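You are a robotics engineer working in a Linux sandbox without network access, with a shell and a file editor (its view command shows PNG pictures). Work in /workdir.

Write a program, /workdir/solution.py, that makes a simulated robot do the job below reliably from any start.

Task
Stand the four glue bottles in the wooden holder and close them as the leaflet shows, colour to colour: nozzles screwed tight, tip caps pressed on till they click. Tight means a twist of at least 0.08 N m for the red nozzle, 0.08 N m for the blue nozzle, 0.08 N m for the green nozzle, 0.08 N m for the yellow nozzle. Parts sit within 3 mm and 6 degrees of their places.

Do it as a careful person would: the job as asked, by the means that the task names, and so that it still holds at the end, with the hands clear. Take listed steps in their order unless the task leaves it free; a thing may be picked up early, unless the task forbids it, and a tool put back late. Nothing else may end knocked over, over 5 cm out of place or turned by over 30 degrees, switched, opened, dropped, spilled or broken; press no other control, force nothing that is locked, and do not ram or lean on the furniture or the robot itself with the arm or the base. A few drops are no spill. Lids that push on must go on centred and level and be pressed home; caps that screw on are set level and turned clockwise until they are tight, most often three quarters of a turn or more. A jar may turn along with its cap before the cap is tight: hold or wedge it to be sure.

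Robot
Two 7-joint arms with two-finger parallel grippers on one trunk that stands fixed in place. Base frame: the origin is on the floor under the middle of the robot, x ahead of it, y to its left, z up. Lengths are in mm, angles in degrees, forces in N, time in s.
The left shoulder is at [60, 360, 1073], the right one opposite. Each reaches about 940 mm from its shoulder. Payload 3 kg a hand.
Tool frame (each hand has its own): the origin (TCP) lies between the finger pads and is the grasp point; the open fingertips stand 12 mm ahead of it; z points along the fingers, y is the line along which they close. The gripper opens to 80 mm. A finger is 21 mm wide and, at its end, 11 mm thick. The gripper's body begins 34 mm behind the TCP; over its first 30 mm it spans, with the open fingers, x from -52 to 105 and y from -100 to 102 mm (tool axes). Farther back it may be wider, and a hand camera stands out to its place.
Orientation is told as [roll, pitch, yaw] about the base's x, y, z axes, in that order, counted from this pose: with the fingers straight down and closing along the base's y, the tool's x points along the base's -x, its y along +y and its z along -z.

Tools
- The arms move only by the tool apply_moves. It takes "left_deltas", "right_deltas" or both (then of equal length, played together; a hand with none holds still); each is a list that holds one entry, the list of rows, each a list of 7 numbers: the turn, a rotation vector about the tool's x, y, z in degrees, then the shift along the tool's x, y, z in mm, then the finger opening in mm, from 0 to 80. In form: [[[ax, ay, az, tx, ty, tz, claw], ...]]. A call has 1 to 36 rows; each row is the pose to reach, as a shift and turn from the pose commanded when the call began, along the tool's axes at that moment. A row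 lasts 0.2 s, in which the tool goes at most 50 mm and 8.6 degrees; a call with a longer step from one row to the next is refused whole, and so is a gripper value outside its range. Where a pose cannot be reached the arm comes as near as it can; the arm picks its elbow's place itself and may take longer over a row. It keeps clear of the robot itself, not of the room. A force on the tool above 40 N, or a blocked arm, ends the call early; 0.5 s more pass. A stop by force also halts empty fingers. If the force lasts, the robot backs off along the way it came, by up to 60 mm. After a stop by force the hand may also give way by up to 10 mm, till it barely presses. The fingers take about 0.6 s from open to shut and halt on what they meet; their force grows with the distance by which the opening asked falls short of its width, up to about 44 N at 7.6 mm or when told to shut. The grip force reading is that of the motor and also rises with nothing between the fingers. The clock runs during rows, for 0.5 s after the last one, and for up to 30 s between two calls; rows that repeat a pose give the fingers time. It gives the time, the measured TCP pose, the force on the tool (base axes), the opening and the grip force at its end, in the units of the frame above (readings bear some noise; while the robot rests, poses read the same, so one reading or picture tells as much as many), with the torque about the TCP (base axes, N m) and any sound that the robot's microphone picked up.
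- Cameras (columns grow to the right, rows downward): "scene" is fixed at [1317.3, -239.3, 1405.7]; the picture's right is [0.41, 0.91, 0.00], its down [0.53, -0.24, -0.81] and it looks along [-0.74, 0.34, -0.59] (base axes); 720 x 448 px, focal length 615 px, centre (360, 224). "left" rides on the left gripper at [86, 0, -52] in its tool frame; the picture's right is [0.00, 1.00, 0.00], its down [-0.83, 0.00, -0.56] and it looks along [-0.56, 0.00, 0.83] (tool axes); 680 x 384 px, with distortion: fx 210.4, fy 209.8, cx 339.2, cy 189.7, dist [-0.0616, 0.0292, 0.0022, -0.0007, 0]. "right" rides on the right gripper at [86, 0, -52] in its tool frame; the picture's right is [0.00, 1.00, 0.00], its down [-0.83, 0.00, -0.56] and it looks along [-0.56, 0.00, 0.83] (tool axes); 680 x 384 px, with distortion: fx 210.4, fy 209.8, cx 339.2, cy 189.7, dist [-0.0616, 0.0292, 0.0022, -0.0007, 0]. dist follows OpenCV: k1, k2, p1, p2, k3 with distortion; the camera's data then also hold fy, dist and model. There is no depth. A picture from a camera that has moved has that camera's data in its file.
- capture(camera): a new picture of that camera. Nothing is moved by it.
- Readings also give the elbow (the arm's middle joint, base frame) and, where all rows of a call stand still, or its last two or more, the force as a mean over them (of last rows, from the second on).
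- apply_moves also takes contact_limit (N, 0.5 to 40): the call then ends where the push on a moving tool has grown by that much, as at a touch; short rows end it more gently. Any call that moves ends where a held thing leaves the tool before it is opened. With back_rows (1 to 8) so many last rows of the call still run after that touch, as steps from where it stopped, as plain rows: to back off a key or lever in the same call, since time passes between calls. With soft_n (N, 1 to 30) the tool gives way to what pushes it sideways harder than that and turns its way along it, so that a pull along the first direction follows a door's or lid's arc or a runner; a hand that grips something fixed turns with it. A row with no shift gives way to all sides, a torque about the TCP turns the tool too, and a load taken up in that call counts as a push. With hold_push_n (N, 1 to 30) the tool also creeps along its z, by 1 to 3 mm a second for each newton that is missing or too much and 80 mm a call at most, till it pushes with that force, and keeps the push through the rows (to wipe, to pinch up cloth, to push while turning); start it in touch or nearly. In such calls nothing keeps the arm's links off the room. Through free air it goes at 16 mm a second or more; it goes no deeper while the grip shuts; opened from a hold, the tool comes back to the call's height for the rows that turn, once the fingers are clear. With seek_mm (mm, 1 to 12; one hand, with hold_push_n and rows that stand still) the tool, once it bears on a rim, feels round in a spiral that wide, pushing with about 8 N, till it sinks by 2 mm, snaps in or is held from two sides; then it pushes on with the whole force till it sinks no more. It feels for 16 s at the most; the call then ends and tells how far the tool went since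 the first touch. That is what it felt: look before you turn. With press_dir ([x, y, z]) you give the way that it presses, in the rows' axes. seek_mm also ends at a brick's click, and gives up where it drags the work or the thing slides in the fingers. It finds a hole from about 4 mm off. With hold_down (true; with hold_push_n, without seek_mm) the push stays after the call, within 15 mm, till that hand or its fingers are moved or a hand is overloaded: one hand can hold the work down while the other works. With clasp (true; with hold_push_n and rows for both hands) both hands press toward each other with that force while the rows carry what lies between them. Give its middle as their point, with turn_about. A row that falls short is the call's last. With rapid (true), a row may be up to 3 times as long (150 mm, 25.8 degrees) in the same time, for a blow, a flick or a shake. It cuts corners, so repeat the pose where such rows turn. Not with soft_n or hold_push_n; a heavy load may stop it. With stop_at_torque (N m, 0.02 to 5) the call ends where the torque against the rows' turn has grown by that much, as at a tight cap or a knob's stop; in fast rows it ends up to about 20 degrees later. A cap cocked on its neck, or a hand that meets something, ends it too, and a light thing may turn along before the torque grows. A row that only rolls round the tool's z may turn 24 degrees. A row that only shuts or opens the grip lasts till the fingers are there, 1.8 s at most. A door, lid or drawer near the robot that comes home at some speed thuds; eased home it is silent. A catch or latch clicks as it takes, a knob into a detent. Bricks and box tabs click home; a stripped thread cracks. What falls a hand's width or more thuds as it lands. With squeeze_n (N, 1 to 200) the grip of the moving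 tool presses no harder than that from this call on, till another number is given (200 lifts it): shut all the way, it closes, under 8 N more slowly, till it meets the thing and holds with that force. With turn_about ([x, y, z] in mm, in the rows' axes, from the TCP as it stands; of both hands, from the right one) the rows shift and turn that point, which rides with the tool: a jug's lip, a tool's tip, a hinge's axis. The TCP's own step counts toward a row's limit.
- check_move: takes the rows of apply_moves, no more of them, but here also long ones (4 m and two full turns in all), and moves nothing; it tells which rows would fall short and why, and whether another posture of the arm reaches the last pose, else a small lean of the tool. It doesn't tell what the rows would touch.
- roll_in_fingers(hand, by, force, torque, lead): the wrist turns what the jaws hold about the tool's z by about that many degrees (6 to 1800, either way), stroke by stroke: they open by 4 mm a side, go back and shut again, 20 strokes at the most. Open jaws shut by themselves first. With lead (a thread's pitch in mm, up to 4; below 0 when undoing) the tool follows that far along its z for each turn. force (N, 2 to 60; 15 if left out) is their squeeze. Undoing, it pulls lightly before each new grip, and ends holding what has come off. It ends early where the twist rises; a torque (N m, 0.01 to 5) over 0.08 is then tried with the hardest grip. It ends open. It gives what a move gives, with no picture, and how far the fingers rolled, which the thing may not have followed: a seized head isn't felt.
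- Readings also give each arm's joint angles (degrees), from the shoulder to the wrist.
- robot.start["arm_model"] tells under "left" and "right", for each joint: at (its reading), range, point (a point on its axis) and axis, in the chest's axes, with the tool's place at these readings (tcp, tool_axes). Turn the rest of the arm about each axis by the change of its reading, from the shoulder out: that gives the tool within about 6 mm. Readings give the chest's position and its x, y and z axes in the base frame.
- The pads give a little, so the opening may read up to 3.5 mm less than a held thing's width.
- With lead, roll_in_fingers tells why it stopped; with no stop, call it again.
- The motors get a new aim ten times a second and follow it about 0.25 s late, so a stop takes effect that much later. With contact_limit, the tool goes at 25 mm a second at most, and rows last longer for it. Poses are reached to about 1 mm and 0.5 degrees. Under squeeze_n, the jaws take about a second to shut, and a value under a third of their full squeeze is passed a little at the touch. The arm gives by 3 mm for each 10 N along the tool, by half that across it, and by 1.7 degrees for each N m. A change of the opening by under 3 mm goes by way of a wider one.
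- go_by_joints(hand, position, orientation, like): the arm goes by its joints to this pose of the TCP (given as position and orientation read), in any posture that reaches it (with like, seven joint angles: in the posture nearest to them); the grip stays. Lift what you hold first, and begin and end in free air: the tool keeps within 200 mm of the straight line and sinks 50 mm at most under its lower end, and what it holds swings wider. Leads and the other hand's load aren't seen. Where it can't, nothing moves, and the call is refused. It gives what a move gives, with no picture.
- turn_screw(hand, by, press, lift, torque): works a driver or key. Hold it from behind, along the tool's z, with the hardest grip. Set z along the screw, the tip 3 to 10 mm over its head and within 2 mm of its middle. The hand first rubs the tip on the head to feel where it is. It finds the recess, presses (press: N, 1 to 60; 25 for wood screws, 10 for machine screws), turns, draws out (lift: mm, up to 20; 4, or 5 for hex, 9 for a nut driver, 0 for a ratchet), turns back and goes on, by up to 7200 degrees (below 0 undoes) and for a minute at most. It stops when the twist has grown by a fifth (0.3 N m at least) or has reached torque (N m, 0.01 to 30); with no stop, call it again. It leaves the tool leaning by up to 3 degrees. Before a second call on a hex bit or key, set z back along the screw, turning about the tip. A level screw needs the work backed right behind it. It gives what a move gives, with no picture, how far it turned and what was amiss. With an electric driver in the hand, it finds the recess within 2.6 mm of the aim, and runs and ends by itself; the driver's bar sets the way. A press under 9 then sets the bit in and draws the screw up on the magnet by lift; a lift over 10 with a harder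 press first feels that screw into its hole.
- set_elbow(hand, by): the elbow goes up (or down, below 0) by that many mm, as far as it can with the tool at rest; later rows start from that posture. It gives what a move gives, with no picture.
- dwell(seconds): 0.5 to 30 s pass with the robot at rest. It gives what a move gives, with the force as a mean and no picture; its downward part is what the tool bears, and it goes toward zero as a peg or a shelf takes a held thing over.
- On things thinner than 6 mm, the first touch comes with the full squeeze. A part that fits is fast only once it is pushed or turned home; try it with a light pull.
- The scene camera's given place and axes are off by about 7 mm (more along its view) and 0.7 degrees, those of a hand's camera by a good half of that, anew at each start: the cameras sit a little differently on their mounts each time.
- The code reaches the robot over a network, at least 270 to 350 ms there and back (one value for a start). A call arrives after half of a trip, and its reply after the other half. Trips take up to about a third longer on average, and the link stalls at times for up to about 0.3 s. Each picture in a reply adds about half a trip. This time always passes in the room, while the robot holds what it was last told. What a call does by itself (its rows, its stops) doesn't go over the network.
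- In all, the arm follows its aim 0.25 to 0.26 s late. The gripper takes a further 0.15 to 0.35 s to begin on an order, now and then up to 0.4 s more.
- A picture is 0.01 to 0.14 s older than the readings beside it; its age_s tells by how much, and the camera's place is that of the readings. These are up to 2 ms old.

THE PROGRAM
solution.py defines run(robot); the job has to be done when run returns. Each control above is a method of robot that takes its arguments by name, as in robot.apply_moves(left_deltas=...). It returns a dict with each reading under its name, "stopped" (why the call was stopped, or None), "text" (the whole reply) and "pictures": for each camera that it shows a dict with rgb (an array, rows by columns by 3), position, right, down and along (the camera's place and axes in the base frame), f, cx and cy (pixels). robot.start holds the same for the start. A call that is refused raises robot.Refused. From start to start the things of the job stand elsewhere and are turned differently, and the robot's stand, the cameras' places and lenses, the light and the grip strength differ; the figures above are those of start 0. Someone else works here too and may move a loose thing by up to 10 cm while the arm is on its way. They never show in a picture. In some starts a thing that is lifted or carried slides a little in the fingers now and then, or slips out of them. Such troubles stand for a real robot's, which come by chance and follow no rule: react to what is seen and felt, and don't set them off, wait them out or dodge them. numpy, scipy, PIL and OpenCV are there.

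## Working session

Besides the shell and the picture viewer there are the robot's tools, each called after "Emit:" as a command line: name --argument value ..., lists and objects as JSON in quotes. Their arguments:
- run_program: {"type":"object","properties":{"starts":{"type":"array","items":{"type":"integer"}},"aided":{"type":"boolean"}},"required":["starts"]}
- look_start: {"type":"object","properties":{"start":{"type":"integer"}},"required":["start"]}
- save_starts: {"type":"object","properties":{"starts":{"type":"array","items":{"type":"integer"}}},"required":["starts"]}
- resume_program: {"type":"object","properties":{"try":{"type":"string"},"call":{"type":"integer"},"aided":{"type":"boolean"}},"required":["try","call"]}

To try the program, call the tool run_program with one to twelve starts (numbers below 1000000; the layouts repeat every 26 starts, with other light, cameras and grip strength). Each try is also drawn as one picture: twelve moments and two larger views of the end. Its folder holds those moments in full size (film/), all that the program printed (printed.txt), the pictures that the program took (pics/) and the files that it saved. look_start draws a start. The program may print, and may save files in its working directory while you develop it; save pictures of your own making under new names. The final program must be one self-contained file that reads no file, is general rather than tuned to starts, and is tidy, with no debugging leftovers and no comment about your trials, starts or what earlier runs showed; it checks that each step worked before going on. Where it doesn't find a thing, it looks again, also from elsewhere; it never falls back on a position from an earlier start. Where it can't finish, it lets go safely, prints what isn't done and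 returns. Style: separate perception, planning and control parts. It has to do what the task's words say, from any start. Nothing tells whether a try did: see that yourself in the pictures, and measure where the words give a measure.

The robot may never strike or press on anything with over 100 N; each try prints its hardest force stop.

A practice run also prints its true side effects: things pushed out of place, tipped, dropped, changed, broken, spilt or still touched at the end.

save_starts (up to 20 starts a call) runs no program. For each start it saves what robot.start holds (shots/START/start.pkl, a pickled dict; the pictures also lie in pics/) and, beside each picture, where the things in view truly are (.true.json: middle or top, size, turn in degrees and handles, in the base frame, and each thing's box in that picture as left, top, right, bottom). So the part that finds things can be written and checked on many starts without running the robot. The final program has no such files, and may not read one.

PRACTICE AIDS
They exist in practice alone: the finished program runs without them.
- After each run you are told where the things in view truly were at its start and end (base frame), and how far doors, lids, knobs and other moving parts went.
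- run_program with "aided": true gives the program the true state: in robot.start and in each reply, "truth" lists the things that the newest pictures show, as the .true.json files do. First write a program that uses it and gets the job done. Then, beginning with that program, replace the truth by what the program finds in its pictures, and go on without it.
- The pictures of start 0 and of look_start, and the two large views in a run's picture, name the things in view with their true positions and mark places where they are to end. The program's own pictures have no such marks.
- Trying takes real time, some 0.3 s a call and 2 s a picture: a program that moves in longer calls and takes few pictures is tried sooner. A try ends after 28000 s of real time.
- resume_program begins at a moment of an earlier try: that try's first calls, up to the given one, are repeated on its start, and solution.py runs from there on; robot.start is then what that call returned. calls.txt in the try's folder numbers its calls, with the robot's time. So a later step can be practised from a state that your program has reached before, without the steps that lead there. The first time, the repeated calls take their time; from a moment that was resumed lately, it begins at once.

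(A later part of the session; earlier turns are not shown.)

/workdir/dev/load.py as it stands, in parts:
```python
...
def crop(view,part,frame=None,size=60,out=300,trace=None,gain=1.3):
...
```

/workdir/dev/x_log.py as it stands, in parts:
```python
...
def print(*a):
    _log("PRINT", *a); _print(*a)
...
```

```bash
cd /workdir; wc -l runs/013_start5/log.txt; ls runs/013_start5; sed -n 25,260p runs/013_start5/log.txt | cut -c1-230
```

```text
653 runs/013_start5/log.txt
calls.txt
film
film.png
log.txt
looks.pkl
pics
printed.txt
solution.py
#27    refit green nozzle F[541.2  82.8 739.3]y-7l0.0 4.0 -> fit F[542.   83.  739.3]y-7l0.0 a0.66 n665  
#27    find green nozzle [614.9 159.9 739.3] 480.0 -> True  [1.0s]
#27    refit yellow nozzle F[660.1 -29.2 739.3]y-0l0.0 4.0 -> fit F[660.  -29.2 739.3]y-0l0.0 a0.79 n739  
#27    find yellow nozzle [614.9 159.9 739.3] 480.0 -> True  [1.2s]
#27    refit red tip cap F[767.2 326.8 739.3]y18l0.0 4.0 -> fit F[766.6 325.6 739.3]y18l0.0 a0.74 n214  
#27    find red tip cap [614.9 159.9 739.3] 480.0 -> True  
#27    refit blue tip cap F[686.7  50.1 739.3]y49l0.0 4.0 -> fit F[686.9  50.2 739.3]y49l0.0 a0.64 n387  
#27    find blue tip cap [614.9 159.9 739.3] 480.0 -> True  
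#27    refit green tip cap F[440.3 237.  739.3]y-16l0.0 4.0 -> fit F[442.8 235.9 739.3]y-16l0.0 a0.58 n291  
#27    find green tip cap [614.9 159.9 739.3] 480.0 -> True  [1.0s]
#27    refit yellow tip cap F[714.8 -27.9 739.3]y39l0.0 4.0 -> fit F[715.  -28.3 739.3]y39l0.0 a0.85 n350  
#27    find yellow tip cap [614.9 159.9 739.3] 480.0 -> True  
#27    carrying None -> (1.4,left,GH[530.1 240.  756.2]y255t-20.0w29)  [1.7s]
#27    carrying None -> (0.4,left,GH[796.1 253.2 753.8]y0t0.0w29)  
#27    carrying None -> (1.1,right,GH[542.   83.  756.2]y105t-20.0w29)  [1.3s]
#27    carrying None -> (0.5,right,GH[660.  -29.2 753.8]y165t0.0w29)  
#27    carrying None -> (0.4,left,GH[766.6 325.6 755.3]y-45t0.0w16)  
#27    carrying None -> (0.1,right,GH[686.9  50.2 755.3]y105t0.0w16)  
#27    carrying None -> (0.1,right,GH[442.8 235.9 755.3]y105t0.0w16)  
#27    carrying None -> (1.1,right,GH[715.  -28.3 755.3]y195t0.0w16)  [2.0s]
#27 > assemble red bottle
#27    carrying -> (0.9,left,GH[772.6  40.7 817.3]y-50t0.0w30)  
#32    look left [773.   39.5 862.6]
#32    refit red bottle F[772.6  40.7 739.3]y130l0.0 4.0 -> fit F[772.   40.9 739.3]y129l0.0 a0.66 n131  
#32    carrying -> (0.4,left,GH[772.   40.9 817.3]y-51t0.0w30)  
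#32 > grip left red bottle GH[772.   40.9 817.3]y-51t0.0w30
#33    settle H[772.   40.9 854.3]y-51t0.0 1.2 -> None | [772.   40.4 855. ] F[0.1 0.7 0.7] op44.9 gf0.2 q[-128.  -74.  123.   55.   56.   75.  -45.]   
#34    lower 817.3 3.0 5.0 -> False | [773.4  42.  817.4] F[-0.8  0.  -0.2] op44.9 gf0.1 q[-130.  -77.  124.   54.   58.   72.  -45.]   
#35    jaws 0.0 -> None | [773.1  41.6 817.6] F[0.1 0.5 0. ] op29.5 gf26.6 q[-130.  -77.  124.   54.   58.   72.  -45.]   
#36 > set_on
#38    look left [519.  160.4 869.2]
#38    in_hand red bottle F[-0.1 -0.3 78.1]y0l179.8 -> F[ 0.5 -0.4 76.7]y-0l179.2  
#38    measure_seat red bottle -> F[519.2 160.  747.3]y90l0.0  
#40    settle H[519.7 158.6 858. ]y270t0.7 0.5 -> None | [519.8 158.6 857.5] F[ 0.   0.  -1.9] op29.5 gf27.1 q[ -85.  -39.  112.  133.   54.   45. -103.]   
#42    lower 820.0 1.5 5.0 -> True | [520.  158.8 825.8] F[0.1 0.8 0.1] op29.5 gf26.7 q[ -90.  -42.  118.  132.   59.   43. -105.]  stopped in row 5 (left hand): the force on the tool changed by as much as was asked; the commanded
#43    jaws 45.0 -> None | [520.  158.8 825.8] F[-0.3 -0.5 -1. ] op44.4 gf0.1 q[ -90.  -42.  118.  132.   59.   43. -105.]   
#45    look left [519.2 158.6 870.8]
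#45    refit red bottle F[519.2 160.  747.3]y90l0.0 1.2 0.0 -> fit F[519.8 159.9 747.3]y90l0.0 a0.65 n103  
#45 > assemble blue bottle
#45    carrying -> (1.3,left,GH[562.1  15.1 817.3]y-60t0.0w30)  
#47    look left [562.6  15.6 862. ]
#47    refit blue bottle F[562.1  15.1 739.3]y120l0.0 4.0 -> fit F[562.2  15.4 739.3]y120l0.0 a0.72 n126  
#47    carrying -> (1.2,left,GH[562.2  15.4 817.3]y-60t0.0w30)  
#47 > grip left blue bottle GH[562.2  15.4 817.3]y-60t0.0w30
#49    settle H[562.2  15.4 854.3]y-60t0.0 1.2 -> None | [561.9  15.4 854.2] F[-0.8  0.   0.8] op44.4 gf0.1 q[-89. -53. 117. 110.  58.  57. -60.]   
#50    lower 817.3 3.0 5.0 -> False | [561.8  15.8 816.9] F[-0.6 -0.5 -0.1] op44.4 gf0.1 q[-92. -56. 121. 109.  61.  54. -61.]   
#51    jaws 0.0 -> None | [561.7  15.7 816.9] F[-0.5 -0.3  1.1] op29.4 gf26.2 q[-91. -56. 121. 109.  61.  54. -61.]   
#52 > set_on
#54    look left [582.5 159.8 871.2]
#54    in_hand blue bottle F[-0.5  0.  77.6]y-0l180.0 -> F[-0.2  0.  76.8]y0l179.6  
#54    measure_seat blue bottle -> F[583.1 160.8 747.3]y90l0.0  
#56    settle H[583.1 160.5 858.1]y-90t0.3 0.5 -> None | [582.9 160.4 857.7] F[ 0.2  0.1 -2.1] op29.4 gf26.5 q[ -98.  -43.  118.  122.   52.   49. -103.]   
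#57    lower 820.1 1.5 5.0 -> True | [583.2 160.7 830. ] F[-0.7 -0.3 -0.4] op29.4 gf26.2 q[-101.  -45.  122.  120.   55.   48. -104.]  stopped in row 20 (left hand): the force on the tool changed by as much as was asked; the comma
#60    look left [582.9 158.6 869.8]
#60    in_hand blue bottle F[-0.2  0.  76.8]y0l179.6 -> F[ 0.  0. 76.]y0l179.4  
#60    measure_seat blue bottle -> F[583.3 159.8 747.3]y90l0.0  
#64    settle H[583.2 158.9 857.4]y-90t0.6 0.5 -> None | [583.1 158.6 857.7] F[-1.2 -0.2 -1.8] op29.4 gf26.3 q[ -98.  -43.  118.  122.   52.   48. -103.]   
#65    lower 819.4 1.5 5.0 -> True | [582.5 159.1 831.6] F[ 1.   1.8 -1.5] op29.4 gf26.1 q[-100.  -45.  121.  121.   55.   46. -104.]  stopped in row 20 (left hand): the force on the tool changed by as much as was asked; the comma
#68    look left [582.4 158.7 869.3]
#68    in_hand blue bottle F[ 0.  0. 76.]y0l179.4 -> F[-0.1  0.  76.5]y0l179.5  
#68    measure_seat blue bottle -> F[583.1 160.2 747.3]y90l0.0  
#73    settle H[584.3 159.7 857.8]y-90t0.5 0.5 -> None | [584.6 159.2 857.4] F[ 0.1 -0.7 -1.4] op29.4 gf25.9 q[ -99.  -43.  118.  121.   52.   50. -103.]   
#74    lower 819.8 1.5 5.0 -> True | [584.4 159.4 830.3] F[ 0.8  0.  -0.2] op29.4 gf26.5 q[-101.  -46.  122.  120.   55.   48. -104.]  stopped in row 20 (left hand): the force on the tool changed by as much as was asked; the comma
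#77    look left [582.7 158.5 869.2]
#77    in_hand blue bottle F[-0.1  0.  76.5]y0l179.5 -> F[ 0.   0.  76.2]y0l179.4  
#77    measure_seat blue bottle -> F[583.2 160.6 747.3]y90l0.0  
#82    settle H[582.  159.8 857.5]y-90t0.6 0.5 -> None | [581.7 159.4 856.6] F[-0.2  0.  -0.7] op29.4 gf26.1 q[ -98.  -43.  118.  122.   52.   48. -102.]   
#83    lower 819.5 1.5 5.0 -> True | [582.2 159.4 830.5] F[ 0.8 -0.6 -0.2] op29.4 gf26.0 q[-101.  -45.  122.  121.   55.   47. -104.]  stopped in row 20 (left hand): the force on the tool changed by as much as was asked; the comma
#86    look left [582.4 158.2 870.4]
#86    in_hand blue bottle F[ 0.   0.  76.2]y0l179.4 -> F[ 0.  0. 76.]y0l179.3  
#86    measure_seat blue bottle -> F[583.4 160.1 747.3]y90l0.0  
#87    settle H[583.3 160.5 857.3]y-90t0.6 0.5 -> None | [583.7 160.2 857.2] F[ 0.2 -0.2 -2.9] op29.4 gf25.8 q[ -98.  -43.  118.  122.   52.   48. -103.]   
#88    lower 819.3 1.5 5.0 -> True | [582.6 160.3 830.9] F[-0.3 -1.3 -2.3] op29.4 gf26.6 q[-101.  -45.  121.  121.   55.   47. -104.]  stopped in row 20 (left hand): the force on the tool changed by as much as was asked; the comma
#91    look left [583.6 159.4 870.9]
#91    in_hand blue bottle F[ 0.  0. 76.]y0l179.3 -> F[-0.   0.1 76.3]y0l179.4  
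#91    measure_seat blue bottle -> F[583.3 159.9 747.3]y90l0.0  
#95    settle H[583.2 158.  857.6]y-90t0.6 0.5 -> None | [583.4 157.7 858. ] F[-0.3  0.3 -1.4] op29.4 gf26.7 q[ -98.  -43.  118.  121.   52.   49. -102.]   
#96    lower 819.6 1.5 5.0 -> True | [583.5 159.  831. ] F[ 0.5  2.1 -1.9] op29.4 gf26.6 q[-101.  -46.  122.  121.   55.   47. -104.]  stopped in row 20 (left hand): the force on the tool changed by as much as was asked; the comma
#97 PRINT Setback: the blue bottle does not go onto its seat.
#97 > recover
#98 > put_down
#100    look left [564.2  16.5 832.1]
#100    in_hand blue bottle F[-0.   0.1 76.3]y0l179.4 -> F[-0.1  0.1 75.6]y0l179.0  
#102    lower 810.9 1.5 5.0 -> True | [562.8  12.4 817.3] F[ 1.   0.6 -0.5] op29.4 gf26.3 q[-94. -52. 125. 109.  55.  50. -88.]  stopped in row 6 (left hand): the force on the tool changed by as much as was asked; the commanded po
#103    jaws 45.0 -> None | [561.9  12.7 817.4] F[ 0.4 -0.5  0.9] op44.1 gf0.1 q[-94. -52. 125. 110.  55.  50. -88.]   
#105 > assemble green bottle
#105    carrying -> (0.2,left,GH[682.7 306.6 817.3]y-20t0.0w30)  
#107    look left [682.2 307.8 863.4]
#107    refit green bottle F[682.7 306.6 739.3]y160l0.0 4.0 -> fit F[682.  306.5 739.3]y160l0.0 a0.77 n125  
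#107    carrying -> (0.2,left,GH[682.  306.5 817.3]y-20t0.0w30)  
#107 > grip left green bottle GH[682.  306.5 817.3]y-20t0.0w30
#108    settle H[682.  306.5 854.3]y-20t0.0 1.2 -> None | [681.9 306.8 855. ] F[-0.6 -0.1 -1. ] op44.1 gf0.0 q[-119.  -57.  115.  106.   61.   61.  -50.]   
#109    lower 817.3 3.0 5.0 -> False | [681.5 307.2 817.4] F[-0.4 -0.5  0.3] op44.1 gf0.1 q[-121.  -60.  118.  106.   64.   58.  -51.]   
#110    jaws 0.0 -> None | [681.4 307.2 817.1] F[ 1.4 -0.5 -0.5] op29.8 gf26.9 q[-121.  -60.  118.  106.   64.   58.  -51.]   
#111 > set_on
#113    look left [647.3 159.4 871.3]
#113    in_hand green bottle F[-0.7 -0.1 78.1]y0l179.9 -> F[-0.9 -0.4 77.7]y0l179.7  
#113    measure_seat green bottle -> F[646.8 160.  747.3]y90l0.0  
#116    settle H[647.2 160.8 859. ]y-90t0.1 0.5 -> None | [646.9 160.7 858.9] F[ 0.7  0.2 -1.5] op29.8 gf26.4 q[-109.  -49.  122.  108.   52.   54. -102.]   
#118    lower 821.0 1.5 5.0 -> True | [647.  160.4 825.4] F[-0.2  0.3  0.5] op29.8 gf26.7 q[-111.  -52.  125.  108.   55.   52. -104.]  stopped in row 5 (left hand): the force on the tool changed by as much as was asked; the comma
#119    jaws 45.0 -> None | [647.2 161.5 825.3] F[ 0.3 -0.6  0.7] op44.4 gf0.1 q[-111.  -52.  125.  108.   55.   52. -104.]   
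#121    look left [647.2 161.6 870. ]
#121    refit green bottle F[646.8 160.  747.3]y90l0.0 1.2 0.0 -> fit F[646.6 160.5 747.3]y90l0.0 a0.62 n102  
#121 > assemble yellow bottle
#121    carrying -> (1.3,left,GH[601.2 304.9 817.3]y216t0.0w30)  
#123    look left [599.1 306.  862.8]
#123    refit yellow bottle F[601.2 304.9 739.3]y36l0.0 4.0 -> fit F[601.5 304.7 739.3]y36l0.0 a0.68 n127  
#123    carrying -> (1.3,left,GH[601.5 304.7 817.3]y216t0.0w30)  
#123 > grip left yellow bottle GH[601.5 304.7 817.3]y216t0.0w30
#125    settle H[601.5 304.7 854.3]y216t0.0 1.2 -> None | [600.8 305.2 855.5] F[-0.3 -0.4 -1.6] op44.4 gf0.1 q[-118.  -34.  124.  126.   44.   42. -168.]   
#126    lower 817.3 3.0 5.0 -> False | [601.3 305.2 817. ] F[ 0.7 -0.1 -0.9] op44.4 gf0.0 q[-122.  -39.  130.  125.   49.   39. -170.]   
#127    jaws 0.0 -> None | [601.3 305.2 817.1] F[-0.1  0.5  0.8] op29.4 gf26.6 q[-122.  -39.  130.  125.   49.   40. -170.]   
#128 > set_on
#130    look left [710.8 161.1 871.5]
#130    in_hand yellow bottle F[-0.1  0.1 77.7]y-0l179.9 -> F[ 0.2  0.4 77.1]y0l179.7  
#130    measure_seat yellow bottle -> F[711.5 160.1 747.3]y90l0.0  
#135    settle H[711.1 159.6 858.5]y-90t0.2 0.5 -> None | [710.8 160.2 857.7] F[ 0.7  0.1 -1.9] op29.4 gf26.0 q[-119.  -56.  124.   93.   53.   61. -101.]   
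#137    lower 820.5 1.5 5.0 -> True | [710.7 160.5 830.2] F[ 0.2  0.2 -0.3] op29.4 gf26.8 q[-120.  -59.  126.   92.   54.   60. -101.]  stopped in row 4 (left hand): the force on the tool changed by as much as was asked; the comma
#140    look left [709.4 158.8 868.9]
#140    in_hand yellow bottle F[ 0.2  0.4 77.1]y0l179.7 -> F[ 0.1  0.4 77.1]y0l179.7  
#140    measure_seat yellow bottle -> F[711.3 159.9 747.3]y90l0.0  
#142    settle H[710.9 159.4 858.4]y-90t0.2 0.5 -> None | [710.8 159.3 857.2] F[ 0.6  0.2 -0.2] op29.4 gf26.1 q[-118.  -57.  123.   93.   53.   60. -101.]   
#143    lower 820.4 1.5 5.0 -> True | [711.2 159.7 830.7] F[ 1.1  0.  -1.5] op29.4 gf26.1 q[-120.  -59.  125.   92.   54.   59. -101.]  stopped in row 20 (left hand): the force on the tool changed by as much as was asked; the comm
#146    look left [708.8 159.1 870.4]
#146    in_hand yellow bottle F[ 0.1  0.4 77.1]y0l179.7 -> F[ 0.2  0.3 77.1]y0l179.7  
#146    measure_seat yellow bottle -> F[711.2 159.8 747.3]y90l0.0  
#148    settle H[712.1 159.3 858.4]y-90t0.2 0.5 -> None | [712.1 159.4 858.3] F[-0.8  1.  -2.2] op29.4 gf26.6 q[-118.  -57.  123.   92.   53.   61. -101.]   
#149    lower 820.4 1.5 5.0 -> True | [711.4 159.  852. ] F[-0.8  1.4  0.7] op29.4 gf26.7 q[-119.  -58.  124.   92.   53.   60. -101.]  stopped in row 7 (left hand): the force on the tool changed by as much as was asked; the comma
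#152    look left [709.9 159.7 870.7]
#152    in_hand yellow bottle F[ 0.2  0.3 77.1]y0l179.7 -> F[ 0.2  0.3 77.1]y0l179.7  
#152    measure_seat yellow bottle -> F[710.8 160.  747.3]y90l0.0  
#157    settle H[709.2 159.5 858.4]y-90t0.2 0.5 -> None | [710.5 159.8 859.6] F[ 0.  -0.4 -0.9] op29.4 gf26.1 q[-118.  -57.  123.   93.   53.   61. -101.]   
#159    lower 820.4 1.5 5.0 -> True | [710.5 159.4 830.4] F[ 0.9  0.2 -0.3] op29.4 gf25.9 q[-120.  -59.  125.   92.   55.   59. -102.]  stopped in row 3 (left hand): the force on the tool changed by as much as was asked; the comma
#162    look left [709.3 159.5 871. ]
#162    in_hand yellow bottle F[ 0.2  0.3 77.1]y0l179.7 -> F[ 0.2  0.3 77. ]y0l179.7  
#162    measure_seat yellow bottle -> F[711.2 159.8 747.3]y90l0.0  
#167    settle H[710.9 160.4 858.3]y-90t0.3 0.5 -> None | [711.1 161.1 858.2] F[ 0.8 -0.2 -0.9] op29.4 gf26.0 q[-118.  -57.  123.   93.   54.   61. -101.]   
#169    lower 820.3 1.5 5.0 -> True | [710.4 160.8 830.6] F[-0.2  1.4 -0.8] op29.4 gf26.2 q[-119.  -59.  125.   92.   55.   59. -102.]  stopped in row 4 (left hand): the force on the tool changed by as much as was asked; the comma
#172    look left [710.  159.7 868.7]
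#172    in_hand yellow bottle F[ 0.2  0.3 77. ]y0l179.7 -> F[ 0.2  0.2 77.1]y0l179.7  
#172    measure_seat yellow bottle -> F[711.5 160.1 747.3]y90l0.0  
#175    settle H[711.3 158.4 858.4]y-90t0.2 0.5 -> None | [711.1 158.2 857.8] F[-0.1  0.3 -1.3] op29.4 gf26.2 q[-118.  -57.  123.   92.   54.   61. -101.]   
#176    lower 820.4 1.5 5.0 -> True | [711.3 159.5 830.9] F[-0.5  0.1  0.1] op29.4 gf26.0 q[-119.  -60.  125.   92.   55.   59. -102.]  stopped in row 20 (left hand): the force on the tool changed by as much as was asked; the comm
#177 PRINT Setback: the yellow bottle does not go onto its seat.
#177 > recover
#178 > put_down
#180    look left [604.2 279.1 832.6]
#180    in_hand yellow bottle F[ 0.2  0.2 77.1]y0l179.7 -> F[ 0.2  0.2 76.4]y0l179.4  
#182    lower 811.7 1.5 5.0 -> True | [604.6 278.1 817.3] F[-0.5  0.4 -0.6] op29.4 gf26.6 q[-113.  -46.  122.  122.   58.   46. -119.]  stopped in row 5 (left hand): the force on the tool changed by as much as was asked; the comma
#183    jaws 45.0 -> None | [604.6 278.  817.3] F[ 0.3  0.5 -0.7] op44.4 gf0.1 q[-112.  -47.  122.  122.   58.   46. -119.]   
#185 > assemble blue bottle
#185    carrying -> (1.2,left,GH[562.1  15.1 817.3]y270t0.0w30)  
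#187    look left [562.3  14.7 862.3]
#187    refit blue bottle F[562.1  15.1 739.3]y90l0.0 4.0 -> fit F[562.7  13.2 739.3]y90l0.0 a0.81 n127  
#187    carrying -> (1.2,left,GH[562.7  13.2 817.3]y-90t0.0w30)  
#187 > grip left blue bottle GH[562.7  13.2 817.3]y-90t0.0w30
#188    settle H[562.7  13.2 854.3]y-90t0.0 1.2 -> None | [563.5  13.6 853.5] F[0.3 0.1 0.7] op44.4 gf0.0 q[-92. -49. 121. 110.  53.  54. -87.]   
#189    lower 817.3 3.0 5.0 -> False | [563.3  13.2 816.3] F[ 0.  -0.2 -0.2] op44.4 gf0.1 q[-94. -52. 125. 109.  56.  52. -89.]   
#190    jaws 0.0 -> None | [563.2  13.1 816.5] F[-1.2  0.2  2.9] op29.4 gf25.9 q[-94. -52. 125. 109.  56.  51. -89.]   
#191 > set_on
#193    look left [581.4 160.2 868.6]
#193    in_hand blue bottle F[-0.6  0.3 77. ]y0l179.6 -> F[-0.4  0.1 76.7]y0l179.5  
#193    measure_seat blue bottle -> F[583.1 160.2 747.3]y90l0.0  
#198    settle H[583. 160. 858.]y-90t0.5 0.5 -> None | [582.8 160.7 857.5] F[-0.5 -0.5 -1.8] op29.4 gf26.7 q[ -98.  -43.  118.  121.   52.   49. -102.]   
#199    lower 820.0 1.5 5.0 -> True | [584.3 160.4 852.1] F[ 1.   0.4 -2.2] op29.4 gf25.5 q[ -99.  -44.  118.  121.   53.   49. -103.]  stopped in row 6 (left hand): the force on the tool changed by as much as was asked; the comma
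#202    look left [582.4 159.  870.1]
#202    in_hand blue bottle F[-0.4  0.1 76.7]y0l179.5 -> F[-0.4  0.1 76.7]y0l179.5  
#202    measure_seat blue bottle -> F[583.2 160.2 747.3]y90l0.0  
#203    settle H[583.2 160.  858. ]y-90t0.5 0.5 -> None | [582.8 159.9 858.2] F[-0.3 -0.3 -0.6] op29.4 gf26.1 q[ -98.  -43.  118.  121.   52.   49. -103.]   
#205    lower 820.0 1.5 5.0 -> True | [583.2 160.6 830.1] F[0.8 0.7 0.8] op29.4 gf25.7 q[-101.  -46.  122.  120.   55.   48. -105.]  stopped in row 3 (left hand): the force on the tool changed by as much as was asked; the commande
#208    look left [582.  157.6 870.4]
#208    in_hand blue bottle F[-0.4  0.1 76.7]y0l179.5 -> F[-0.4  0.1 76.7]y0l179.5  
#208    measure_seat blue bottle -> F[583.2 159.8 747.3]y90l0.0  
#213    settle H[584.3 159.6 858. ]y-90t0.5 0.5 -> None | [583.1 158.5 857.3] F[ 0.2 -0.4 -1.5] op29.4 gf26.0 q[ -98.  -43.  118.  121.   52.   49. -102.]   
#214    lower 820.0 1.5 5.0 -> True | [583.1 159.  831.1] F[-0.5  0.  -1. ] op29.4 gf26.4 q[-100.  -46.  121.  121.   55.   47. -104.]  stopped in row 20 (left hand): the force on the tool changed by as much as was asked; the comm
#217    look left [584.  158.9 870.1]
#217    in_hand blue bottle F[-0.4  0.1 76.7]y0l179.5 -> F[-0.4  0.1 76.7]y-0l179.5  
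#217    measure_seat blue bottle -> F[583.  159.9 747.3]y90l0.0  
#222    settle H[581.6 159.7 858. ]y270t0.5 0.5 -> None | [581.8 158.7 857.7] F[ 0.  -0.2 -1.4] op29.4 gf26.4 q[ -98.  -43.  118.  122.   52.   49. -103.]   
#223    lower 820.0 1.5 5.0 -> True | [583.  159.6 830.3] F[ 1.1 -0.5  0.5] op29.4 gf25.8 q[-101.  -46.  122.  121.   55.   48. -104.]  stopped in row 20 (left hand): the force on the tool changed by as much as was asked; the comm
#226    look left [581.9 160.4 870.6]
#226    in_hand blue bottle F[-0.4  0.1 76.7]y-0l179.5 -> F[-0.4  0.1 76.8]y-0l179.6  
#226    measure_seat blue bottle -> F[582.8 160.2 747.3]y90l0.0  
#231    settle H[582.7 161.3 858.2]y270t0.4 0.5 -> None | [581.8 160.8 856.9] F[-0.1 -0.4 -2. ] op29.4 gf26.3 q[ -98.  -43.  118.  122.   53.   49. -103.]   
#232    lower 820.2 1.5 5.0 -> True | [582.3 160.8 830.9] F[0.7 0.2 0.5] op29.4 gf26.1 q[-101.  -45.  122.  121.   55.   47. -105.]  stopped in row 20 (left hand): the force on the tool changed by as much as was asked; the command
#235    look left [581.5 159.8 870.3]
#235    in_hand blue bottle F[-0.4  0.1 76.8]y-0l179.6 -> F[-0.4  0.1 76.8]y-0l179.6  
#235    measure_seat blue bottle -> F[583.  159.8 747.3]y90l0.0  
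#236    settle H[582.9 158.4 858.1]y270t0.4 0.5 -> None | [582.8 158.2 858. ] F[ 0.6  0.6 -1.4] op29.4 gf26.1 q[ -98.  -43.  118.  122.   52.   49. -103.]   
#237    lower 820.1 1.5 5.0 -> True | [582.4 159.  851.3] F[-0.6  0.9  0.1] op29.4 gf26.3 q[ -99.  -44.  119.  122.   53.   48. -103.]  stopped in row 7 (left hand): the force on the tool changed by as much as was asked; the comma
#238 PRINT Setback: the blue bottle does not go onto its seat.
#238 > recover
#239 > put_down
#241    look left [562.   14.2 831.4]
#241    in_hand blue bottle F[-0.4  0.1 76.8]y-0l179.6 -> F[-0.7  0.1 77.2]y0l179.6  
#243    lower 812.5 1.5 5.0 -> True | [562.3  14.6 816.7] F[ 0.2  0.1 -0.6] op29.4 gf26.3 q[-95. -52. 125. 110.  55.  51. -89.]  stopped in row 7 (left hand): the force on the tool changed by as much as was asked; the commanded po
#244    jaws 45.0 -> None | [561.2  15.1 816.6] F[-0.8  0.1  0.5] op44.6 gf0.1 q[-94. -52. 125. 110.  55.  51. -89.]   
#246 > assemble yellow bottle
#246    carrying -> (1.1,left,GH[604.7 280.7 817.3]y270t0.0w30)  
#248    look left [604.8 281.3 860.6]
#248    refit yellow bottle F[604.7 280.7 739.3]y90l0.0 4.0 -> fit F[605.2 278.7 739.3]y90l0.0 a0.77 n126  
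#248    carrying -> (1.1,left,GH[605.2 278.7 817.3]y270t0.0w30)  
#248 > grip left yellow bottle GH[605.2 278.7 817.3]y270t0.0w30
#249    settle H[605.2 278.7 854.3]y270t0.0 1.2 -> None | [605.3 279.6 852.2] F[-1.   0.1  0.3] op44.6 gf0.1 q[-111.  -42.  118.  123.   53.   48. -116.]   
#250    lower 817.3 3.0 5.0 -> False | [605.  278.6 817.1] F[ 0.5 -0.5  1. ] op44.6 gf0.0 q[-114.  -45.  123.  122.   57.   46. -118.]   
#251    jaws 0.0 -> None | [605.  278.6 817.2] F[ 0.1 -0.1 -0.2] op29.4 gf26.6 q[-114.  -45.  123.  122.   57.   46. -118.]   
#252 > set_on
#254    look left [710.6 160.3 869.8]
#254    in_hand yellow bottle F[ 0.4  0.4 77.8]y-0l179.6 -> F[ 0.6  0.5 77.3]y-0l179.6  
#254    measure_seat yellow bottle -> F[711.1 160.1 747.3]y90l0.0  
#255    settle H[710.6 159.6 858.6]y270t-0.0 0.5 -> None | [710.7 159.8 856.7] F[ 0.8 -1.3 -0.8] op29.4 gf26.0 q[-120.  -56.  125.   93.   52.   60. -101.]   
#256    lower 820.6 1.5 5.0 -> True | [710.6 159.6 830.2] F[-0.2  0.5 -0.5] op29.4 gf26.5 q[-121.  -58.  127.   92.   53.   59. -101.]  stopped in row 20 (left hand): the force on the tool changed by as much as was asked; the comm
#259    look left [709.5 159.7 870.9]
#259    in_hand yellow bottle F[ 0.6  0.5 77.3]y-0l179.6 -> F[ 0.6  0.5 77. ]y-0l179.6  
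#259    measure_seat yellow bottle -> F[711.3 160.  747.3]y90l0.0  
#264    settle H[710.8 159.3 858.4]y270t0.1 0.5 -> None | [709.3 158.8 858.8] F[-0.8  0.  -1.5] op29.4 gf25.5 q[-119.  -56.  124.   94.   52.   60. -101.]   
#266    lower 820.4 1.5 5.0 -> True | [710.6 158.8 830.8] F[ 1.6  0.3 -0.3] op29.4 gf26.2 q[-120.  -58.  126.   92.   53.   58. -101.]  stopped in row 3 (left hand): the force on the tool changed by as much as was asked; the comma
#269    look left [709.5 159.6 871.7]
#269    in_hand yellow bottle F[ 0.6  0.5 77. ]y-0l179.6 -> F[ 0.7  0.4 76.9]y0l179.6  
#269    measure_seat yellow bottle -> F[711.2 159.8 747.3]y90l0.0  
#274    settle H[712.  159.  858.2]y-90t0.1 0.5 -> None | [711.7 159.3 859.3] F[ 0.5  0.1 -1.2] op29.4 gf26.2 q[-119.  -56.  124.   93.   52.   60. -100.]   
#276    lower 820.2 1.5 5.0 -> True | [711.6 159.4 830.7] F[-1.9  1.1  0.2] op29.4 gf26.1 q[-120.  -59.  126.   92.   54.   59. -101.]  stopped in row 4 (left hand): the force on the tool changed by as much as was asked; the comma
#279    look left [710.2 158.4 869. ]
#279    in_hand yellow bottle F[ 0.7  0.4 76.9]y0l179.6 -> F[ 0.7  0.3 76.6]y0l179.6  
#279    measure_seat yellow bottle -> F[711.5 159.9 747.3]y90l0.0  
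#284    settle H[709.9 158.9 857.9]y-90t0.2 0.5 -> None | [709.6 157.2 856.6] F[ 0.1  0.  -1.1] op29.4 gf26.0 q[-118.  -56.  124.   93.   52.   60. -100.]   
#285    lower 819.9 1.5 5.0 -> True | [710.8 158.5 852.2] F[-0.8 -0.6 -0.6] op29.4 gf26.4 q[-119.  -57.  124.   93.   53.   60. -101.]  stopped in row 6 (left hand): the force on the tool changed by as much as was asked; the comma
#288    look left [709.4 159.  870. ]
#288    in_hand yellow bottle F[ 0.7  0.3 76.6]y0l179.6 -> F[ 0.7  0.3 76.7]y0l179.7  
#288    measure_seat yellow bottle -> F[711.1 160.1 747.3]y90l0.0  
#293    settle H[710.8 160.3 858. ]y-90t0.2 0.5 -> None | [710.  160.7 858.1] F[-0.7  0.5 -1.5] op29.4 gf26.2 q[-118.  -56.  124.   93.   52.   60. -101.]   
#295    lower 820.0 1.5 5.0 -> True | [710.3 160.2 830.7] F[0.4 0.1 0.6] op29.4 gf26.6 q[-120.  -59.  126.   92.   54.   59. -101.]  stopped in row 3 (left hand): the force on the tool changed by as much as was asked; the commande
#298    look left [709.3 158.7 869.4]
#298    in_hand yellow bottle F[ 0.7  0.3 76.7]y0l179.7 -> F[ 0.6  0.3 77. ]y0l179.7  
#298    measure_seat yellow bottle -> F[710.3 159.6 747.3]y90l0.0  
#299    settle H[710.  157.6 858.3]y-90t0.1 0.5 -> None | [710.  157.2 857.1] F[-0.3 -0.2 -2. ] op29.4 gf26.4 q[-118.  -57.  124.   93.   53.   61. -100.]   
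```

```bash
cd /workdir; cat src/d_holder.py; head -60 runs/013_start5/calls.txt | cut -c1-200
```

```text
# ======================================================================================================================
# Perception: the holder, and the cameras' mounts
# ======================================================================================================================

@dataclass
class Holder:
    frame: Frame
    order: tuple

    @property
    def table(self):
        return float(self.frame.p[2])

    def pocket(self, colour):
        """The frame of a bottle that stands in the pocket of this colour."""
        return self.frame @ Frame.upright(POCKET_X[self.order.index(colour)], 0.0, HOLDER_PLATE[2], 90.0)

    @property
    def solids(self):
        return [Solid.box(size * (-0.5, -0.5, 0), size * (0.5, 0.5, 1)).at(self.frame)
                for size in (HOLDER_SIZE, HOLDER_PLATE)]

    def edges(self, eye):
        """The edges of the pockets' mouths and of the colour marks, and the top's outline against the table."""
        (length, width, top), (short, long) = HOLDER_SIZE * (0.5, 0.5, 1), POCKET_SIZE / 2
        pieces = []
        for x, colour in zip(POCKET_X, self.order):
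            pieces.append(Edges.line((x - short, long, top), (x + short, long, top), (0, 1, 0), CHANNELS["dark"], 5))
            for side in (-1, 1):
                at = x + side * short
                pieces.append(Edges.line((at, -long, top), (at, long, top), (side, 0, 0), CHANNELS["dark"], 8))
                pieces.append(Edges.line((at, MARK_Y[0], top), (at, MARK_Y[1], top), (side, 0, 0), CHANNELS[colour], 2))
            pieces.append(Edges.line((x - short, MARK_Y[1], top), (x + short, MARK_Y[1], top), (0, 1, 0),
                                     CHANNELS[colour], 4))
        for x in (POCKET_X[:-1] + POCKET_X[1:]) / 2:
            for side in (-1, 1):
                if side * eye[1] < width - 10:
                    pieces.append(Edges.line((x - short, side * width, top), (x + short, side * width, top),
                                             (0, side, 0), CHANNELS["wood"], 5))
        return Edges.join(pieces)


def holder_guesses(view):
    """Poses (x, y, z, yaw) that put two of the holder's marks on two coloured patches of the picture."""
    patches = [(colour, uv) for colour in COLOURS for uv in view.blobs(colour)]
    if len(patches) < 2:
        return np.zeros((0, 4))
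    rays = view.rays([uv for _, uv in patches])
    names = np.array([colour for colour, _ in patches])[rays[:, 2] < -0.25]
    rays = rays[rays[:, 2] < -0.25]
    spread = rays[:, :2] / -rays[:, 2:]
    first, second = np.nonzero(names[:, None] != names)
    gap = spread[second] - spread[first]
    guesses = []
    for i, j in ((0, 3), (0, 2), (1, 3)):
        drop = (POCKET_X[j] - POCKET_X[i]) / np.maximum(np.linalg.norm(gap, axis=1), 1e-6)
        along = unit(gap)
        middle = (view.camera.p[:2] + drop[:, None] * spread[first] - POCKET_X[i] * along
                  - np.mean(MARK_Y) * along[:, ::-1] * (-1, 1))
        guesses.append(np.c_[middle, view.camera.p[2] - drop - HOLDER_SIZE[2],
                             np.degrees(np.arctan2(along[:, 1], along[:, 0]))])
    guesses = np.vstack(guesses)
    return guesses[(np.abs(guesses[:, 2] - 750) < 150) & (np.linalg.norm(guesses[:, :2], axis=1) < 1100)]


def spot_holder(view):
    """The likeliest holder in one picture, as a fit, or None."""
    guesses = holder_guesses(view)
    if not len(guesses):
        return None
    cos, sin = (f(np.radians(guesses[:, 3:])) for f in (np.cos, np.sin))

    def read(image, xs, ys):
        x, y = (grid.ravel() for grid in np.meshgrid(xs, ys, indexing="ij"))
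        points = np.stack([cos * x - sin * y, sin * x + cos * y, 0 * cos * x + HOLDER_SIZE[2]], -1)
        return sample(image, view.project(points + guesses[:, None, :3]))

    walls, rail = POCKET_X[:-1] + 32, [np.mean(MARK_Y)]
    marks = np.stack([read(view.colour[colour], (POCKET_X[:, None] + (-9, 0, 9)).ravel(), rail)
                      .reshape(-1, 4, 3).mean(2) for colour in COLOURS], 2)
    orders = np.array(list(itertools.permutations(range(4))))
    match = marks[:, np.arange(4), orders].mean(2)
    wood = np.c_[read(view.colour["wood"], walls, (-36, -15, 15)), read(view.colour["wood"], POCKET_X, [36])].mean(1)
    value = view.hsv[..., 2].copy()
    hollow = ramp(read(value, POCKET_X, (-15, 15)).mean(1) / (read(value, walls, (-15, 15)).mean(1) + 1e-3), 1.0, 0.6)
    score = match.max(1) * wood * (0.3 + 0.7 * hollow)
    best = None
    for k in np.argsort(-score)[:3]:
        if score[k] > 0.12:
            holder = Holder(Frame.upright(*guesses[k]), tuple(COLOURS[c] for c in orders[match[k].argmax()]))
            fit = fit_model(holder, holder.frame, [view], (30, 30, 30, 0.3, 0.3, 10), (), (7.0, 5.0, 3.0, 2.0, 1.5))
            if fit.agreement > 0.45 and (best is None or fit.agreement > best[1].agreement):
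                best = Holder(fit.frame, holder.order), fit
    return best


def calibrate(views):
    """Finds the holder and the cameras' true mounts together, from pictures taken at different hand poses."""
    spotted = [found for found in map(spot_holder, views) if found]
    if not spotted:
        raise Trouble("the holder does not show from close by")
    holder = max(spotted, key=lambda found: found[1].agreement)[0]
    middle = np.median([found.frame.p for found, _ in spotted], axis=0)
    holder = Holder(Frame.upright(*middle, holder.frame.yaw), holder.order)
    traces = [fit.traces[0] for found, fit in spotted if np.linalg.norm(found.frame.p - middle) < 40]
    mounts = list(dict.fromkeys(view.mount for view in views))
    spread = np.r_[30.0, 30.0, 30.0, 5.0, np.tile([4.0, 4.0, 4.0, 0.5, 0.5, 0.5], len(mounts))]
    origin = holder.frame

    def unpack(values):
        for mount, change in zip(mounts, values[4:].reshape(-1, 6)):
            mount.error = Frame.step(change)
        return origin @ Frame.upright(*values[:4])

    def misses(values):
        frame = unpack(values)
        return np.concatenate([trace.misses(frame) for trace in traces])

    values = None
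    for scale, reach in ((4.0, 0), (1.0, 2.5), (0.6, 1.5), (0.4, 0)):
        values = solve_robustly(misses, np.concatenate([trace.weights for trace in traces]), spread, scale, values)
        holder = Holder(unpack(values), holder.order)
        if reach:
            traces = [trace_edges(view, holder, holder.frame, reach) for view in views]
    return holder

1 4.3 s apply_moves
2 7.2 s apply_moves
3 7.5 s capture
4 10.4 s apply_moves
5 10.8 s capture
6 13.6 s apply_moves
7 13.9 s capture
8 17.4 s apply_moves
9 17.8 s capture
10 20.7 s apply_moves
11 21.1 s capture
12 23.7 s apply_moves
13 24.1 s capture
14 29.3 s apply_moves
15 32.1 s apply_moves
16 36.6 s apply_moves
17 37.1 s capture
18 39.9 s apply_moves
19 40.3 s capture
20 43.2 s apply_moves
21 43.6 s capture
22 47.1 s apply_moves
23 47.5 s capture
24 50.5 s apply_moves
25 50.9 s capture
26 53.5 s apply_moves
27 53.9 s capture
28 89.0 s apply_moves
29 92.3 s apply_moves
30 97.2 s apply_moves
31 98.4 s apply_moves
32 98.7 s capture
33 100.5 s apply_moves
34 104.0 s apply_moves
35 106.8 s apply_moves
36 108.3 s apply_moves
37 112.5 s apply_moves
38 112.8 s capture
39 114.4 s apply_moves
40 116.1 s apply_moves
41 121.0 s apply_moves
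42 122.9 s apply_moves
43 124.5 s apply_moves
44 126.4 s apply_moves
45 126.9 s capture
46 130.1 s apply_moves
47 130.5 s capture
48 132.8 s apply_moves
49 134.5 s apply_moves
50 137.9 s apply_moves
51 140.4 s apply_moves
52 141.8 s apply_moves
53 145.4 s apply_moves
54 145.8 s capture
55 147.4 s apply_moves
56 149.2 s apply_moves
57 154.3 s apply_moves
58 156.6 s apply_moves
59 157.7 s apply_moves
60 158.1 s capture
```

View /workdir/runs/013_start5/film.png

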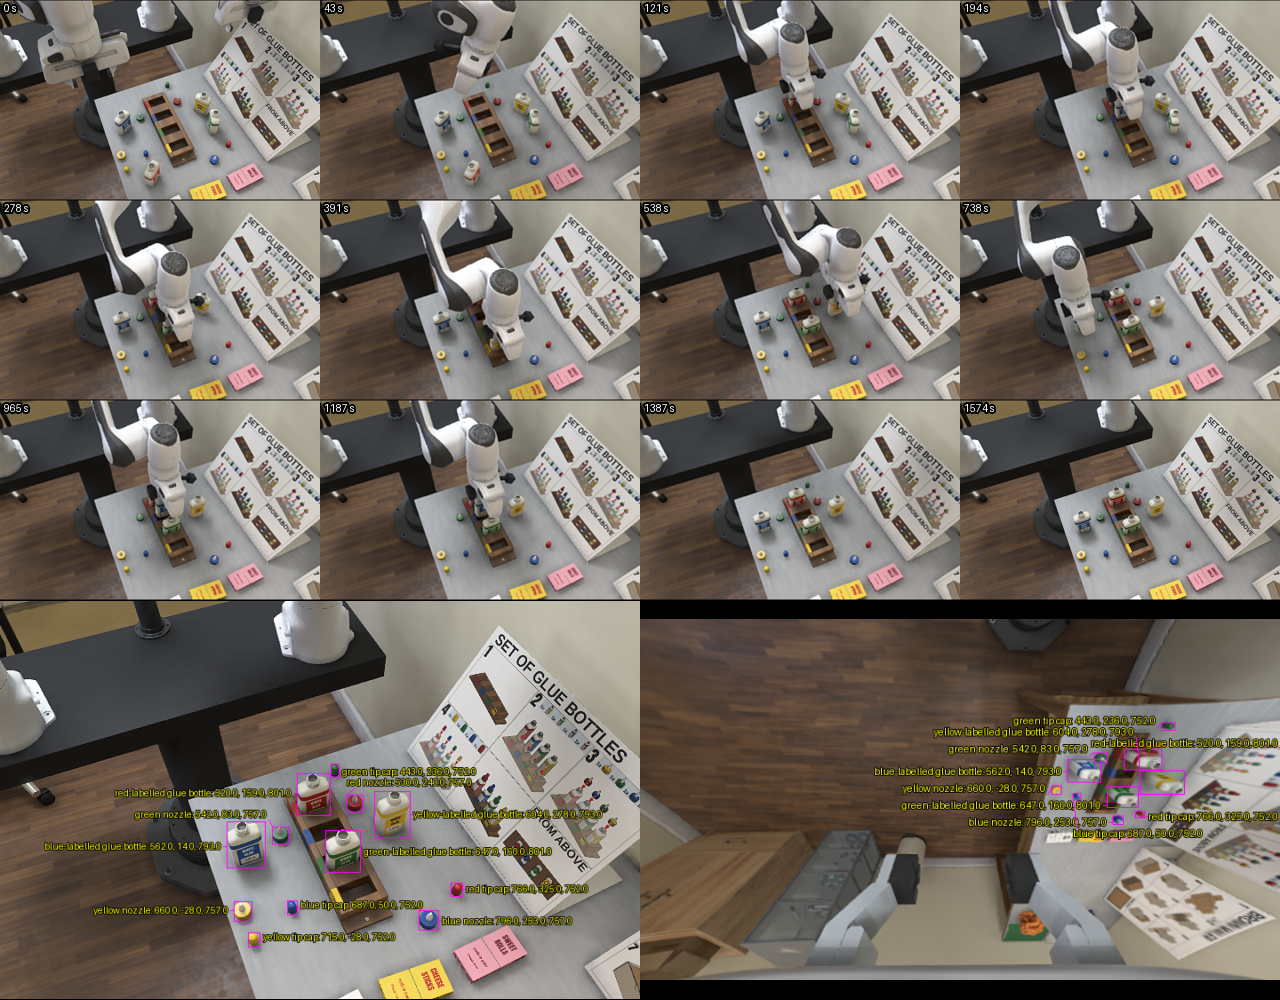

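```bash
cd /workdir; grep -n "PRINT\|!!\|> assemble" runs/013_start5/log.txt | cut -c1-250 | tail -60; ls runs/013_start5/film; ls runs/012_start0 runs/012_start0/pics
```

```text
45:#27 > assemble red bottle
63:#45 > assemble blue bottle
103:#97 PRINT Setback: the blue bottle does not go onto its seat.
110:#105 > assemble green bottle
128:#121 > assemble yellow bottle
168:#177 PRINT Setback: the yellow bottle does not go onto its seat.
175:#185 > assemble blue bottle
215:#238 PRINT Setback: the blue bottle does not go onto its seat.
222:#246 > assemble yellow bottle
262:#301 PRINT Setback: the yellow bottle does not go onto its seat.
269:#309 > assemble blue bottle
309:#356 PRINT Setback: the blue bottle does not go onto its seat.
316:#364 > assemble yellow bottle
356:#421 PRINT Setback: the yellow bottle does not go onto its seat.
363:#429 > assemble blue bottle
403:#482 PRINT Setback: the blue bottle does not go onto its seat.
410:#490 > assemble yellow bottle
450:#538 PRINT Setback: the yellow bottle does not go onto its seat.
457:#546 > assemble blue bottle
497:#602 PRINT Setback: the blue bottle does not go onto its seat.
504:#610 > assemble yellow bottle
544:#665 PRINT Setback: the yellow bottle does not go onto its seat.
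551:#673 > assemble red nozzle
559:#683 PRINT Setback: the fingers met something over the red nozzle.
561:#684 > assemble green nozzle
564:#684 PRINT Setback: there is no way to grasp the green nozzle.
566:#685 > assemble red nozzle
568:#687 PRINT Setback: the right hand did not arrive (out of reach).
570:#688 > assemble green nozzle
573:#688 PRINT Setback: there is no way to grasp the green nozzle.
575:#689 > assemble red nozzle
591:#703 PRINT Setback: the fingers met something over the red nozzle.
593:#704 > assemble green nozzle
596:#704 PRINT Setback: there is no way to grasp the green nozzle.
598:#705 > assemble red nozzle
620:#724 PRINT Setback: the fingers met something over the red nozzle.
622:#725 > assemble green nozzle
625:#725 PRINT Setback: there is no way to grasp the green nozzle.
627:#726 > assemble red nozzle
646:#744 PRINT Setback: the fingers met something over the red nozzle.
648:#745 > assemble green nozzle
651:#745 PRINT Setback: there is no way to grasp the green nozzle.
653:#748 PRINT Not done: blue bottle, yellow bottle, red nozzle, blue nozzle, green nozzle, yellow nozzle, red tip cap, blue tip cap, green tip cap, yellow tip cap.
00_0s.png
01_43s.png
02_121s.png
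03_194s.png
04_278s.png
05_391s.png
06_538s.png
07_738s.png
08_965s.png
09_1187s.png
10_1387s.png
11_1574s.png
runs/012_start0:
calls.txt
film
film.png
o.pkl
pics
printed.txt
solution.py

runs/012_start0/pics:
000_left.json
000_left.png
000_right.json
000_right.png
000_scene.json
000_scene.png
004_scene.json
004_scene.png
006_scene.json
006_scene.png
010_scene.json
010_scene.png
012_scene.json
012_scene.png
014_scene.json
014_scene.png
016_scene.json
016_scene.png
```

```bash
cd /workdir; sed -n 551,600p runs/013_start5/log.txt | cut -c1-260; ls dev; cat runs/012_start0/solution.py | tail -40
```

```text
#673 > assemble red nozzle
#673    carrying -> (8.1,right,GH[530.1 240.  756.8]y135t40.0w29)  [2.1s]
#677    look right [531.5 237.8 801.7]
#677    refit red nozzle F[530.1 240.  739.3]y26l0.0 4.0 -> fit F[530.5 239.8 739.3]y26l0.0 a0.79 n58  
#677    carrying -> (7.7,right,GH[530.5 239.8 756.8]y135t40.0w29)  [2.1s]
#677 > grip right red nozzle GH[530.5 239.8 756.8]y135t40.0w29
#682    settle H[530.5 239.8 793.8]y135t40.0 1.2 -> None | [531.6 239.1 793.4] F[-0.4 -0.2  0.1] op44.0 gf0.0 q[ 48.  79.  34.  40. -71.  88. -56.]   
#683    lower 756.8 3.0 5.0 -> True | [531.8 238.2 782.4] F[-0.4  1.4  0.7] op44.0 gf0.0 q[ 48.  80.  33.  40. -71.  87. -56.]  stopped in row 6 (right hand): the force on the tool changed by as much as was asked; the commanded pose now lies on the row's line,
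#683 PRINT Setback: the fingers met something over the red nozzle.
#683 > recover
#684 > assemble green nozzle
#684    carrying -> (inf,None,None)  [1.7s]
#684    carrying -> (inf,None,None)  [1.9s]
#684 PRINT Setback: there is no way to grasp the green nozzle.
#684 > recover
#685 > assemble red nozzle
#685 > seek red nozzle
#687 PRINT Setback: the right hand did not arrive (out of reach).
#687 > recover
#688 > assemble green nozzle
#688    carrying -> (inf,None,None)  [1.6s]
#688    carrying -> (inf,None,None)  [1.9s]
#688 PRINT Setback: there is no way to grasp the green nozzle.
#688 > recover
#689 > assemble red nozzle
#689 > seek red nozzle
#692    look left [531.7 237.8 949.4]
#695    look left [532.1 239.  928.1]
#697    look left [531.3 237.9 969. ]
#697    refit red nozzle F[530.9 239.6 739.3]y-15l0.0 4.0 -> fit F[530.4 239.6 739.3]y-15l0.0 a0.74 n145  
#697    refit red nozzle F[525.4 241.5 753.7]y-21l90.0 4.0 -> fit F[524.2 242.2 753.7]y-20l90.0 a0.34 n146  
#697    refit red nozzle F[529.3 248.1 759.2]y102l123.0 4.0 -> fit F[529.4 246.4 759.2]y98l123.0 a0.45 n127  
#697    find red nozzle [530.5 239.8 739.3] 280.0 -> True  [1.1s]
#697    carrying -> (8.2,right,GH[530.4 239.6 756.8]y135t40.0w29)  [2.1s]
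#701    look right [530.7 238.7 800.3]
#701    refit red nozzle F[530.4 239.6 739.3]y-15l0.0 4.0 -> fit F[530.3 239.7 739.3]y-15l0.0 a0.79 n58  
#701    carrying -> (7.6,right,GH[530.3 239.7 756.8]y135t40.0w29)  [2.1s]
#701 > grip right red nozzle GH[530.3 239.7 756.8]y135t40.0w29
#702    settle H[530.3 239.7 793.8]y135t40.0 1.2 -> None | [530.9 239.8 792.2] F[-0.8 -0.2  0.7] op44.0 gf0.0 q[ 50.  79.  30.  40. -68.  88. -57.]   
#703    lower 756.8 3.0 5.0 -> True | [530.6 239.9 779.6] F[-0.2 -0.5 -0.5] op44.0 gf0.1 q[ 50.  80.  30.  39. -68.  86. -56.]  stopped in row 7 (right hand): the force on the tool changed by as much as was asked; the commanded pose now lies on the row's line,
#703 PRINT Setback: the fingers met something over the red nozzle.
#703 > recover
#704 > assemble green nozzle
#704    carrying -> (inf,None,None)  [1.9s]
#704    carrying -> (inf,None,None)  [1.9s]
#704 PRINT Setback: there is no way to grasp the green nozzle.
#704 > recover
#705 > assemble red nozzle
#705 > seek red nozzle
#709    look left [529.8 238.9 947.7]
ba.py
build.sh
cam.py
col.py
hfit.py
lib0.py
load.py
m1.py
m2.py
mont.py
mount.py
p1.py
p10.py
p11.py
p12.py
p13.py
p14.py
p2.py
p3.py
p4.py
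p5.py
p6.py
p7.py
p8.py
p9.py
stat.py
stat2.py
t1.py
x_hand.py
x_log.py
x_survey.py
        for _, colour in itertools.product(range(ROUNDS), scene.holder.order):
            part = scene.parts[shape, colour]
            base = scene.base(part)
            if not part.done and (base is None or base.done):
                try:
                    worker.assemble(part)
                except Trouble as trouble:
                    print(f"Setback: {trouble}.")
                    worker.recover()


def run(robot):
    worker = Worker(robot)
    try:
        worker.survey()
        work_through(worker)
    except (Trouble, robot.Refused) as trouble:
        print(f"Stopped: {trouble}.")
    try:
        worker.park(worker.arms[0])
    except (Trouble, robot.Refused) as trouble:
        print(f"Could not draw back: {trouble}.")
    left = [str(part) for part in worker.scene.parts.values() if not part.done] if worker.scene else ["everything"]
    print(f"Not done: {', '.join(left)}." if left else "All four bottles stand closed in the holder.")


def run(robot):
    import pickle
    np.set_printoptions(precision=1,suppress=True,linewidth=200)
    w=Worker(robot); L,R=w.arms; w.park(R); out=[]
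    for p,yaw,tilt in (((700,0,890),0,0),((700,0,890),90,0),((700,0,890),-90,0),((700,0,890),-180,0),((850,0,900),-200,40),((900,0,920),-200,50)):
        pose=L.chain.wound(HandPose(np.array(p,float),yaw,tilt))
        L.go(L.pose.at_height(960),pose.at_height(960),pose); robot.capture(camera='scene')
        out.append((L.tool.p,L.tool.R,L.read('joint angles')))
        print(L.read('joint angles'),L.chain.solve(pose))
    pickle.dump(out,open('o.pkl','wb'))
    for d in range(0,70,10):
        pose=L.chain.wound(HandPose(np.array((900+d,0,920.)),-200,40))
        L.glide(pose); j=L.chain.solve(pose)
        print(d,L.tool.p-pose.p,L.read('orientation'),L.read('joint angles'),j,L.reply['stopped'])
```

```bash
cd /workdir; python3 -c "
from PIL import Image
ims=[Image.open(f'runs/013_start5/film/{n}.png') for n in ('03_194s','04_278s','05_391s','08_965s')]
print(ims[0].size)
W,H=ims[0].size
o=Image.new('RGB',(1600,1200))
for i,im in enumerate(ims):
    c=im.crop((int(W*.33),int(H*.25),int(W*.33)+int(W*.4),int(H*.25)+int(W*.3))).resize((800,600),Image.LANCZOS)
    o.paste(c,((i%2)*800,(i//2)*600))
o.save('/tmp/a.png')
"
```

```text
(640, 400)
```

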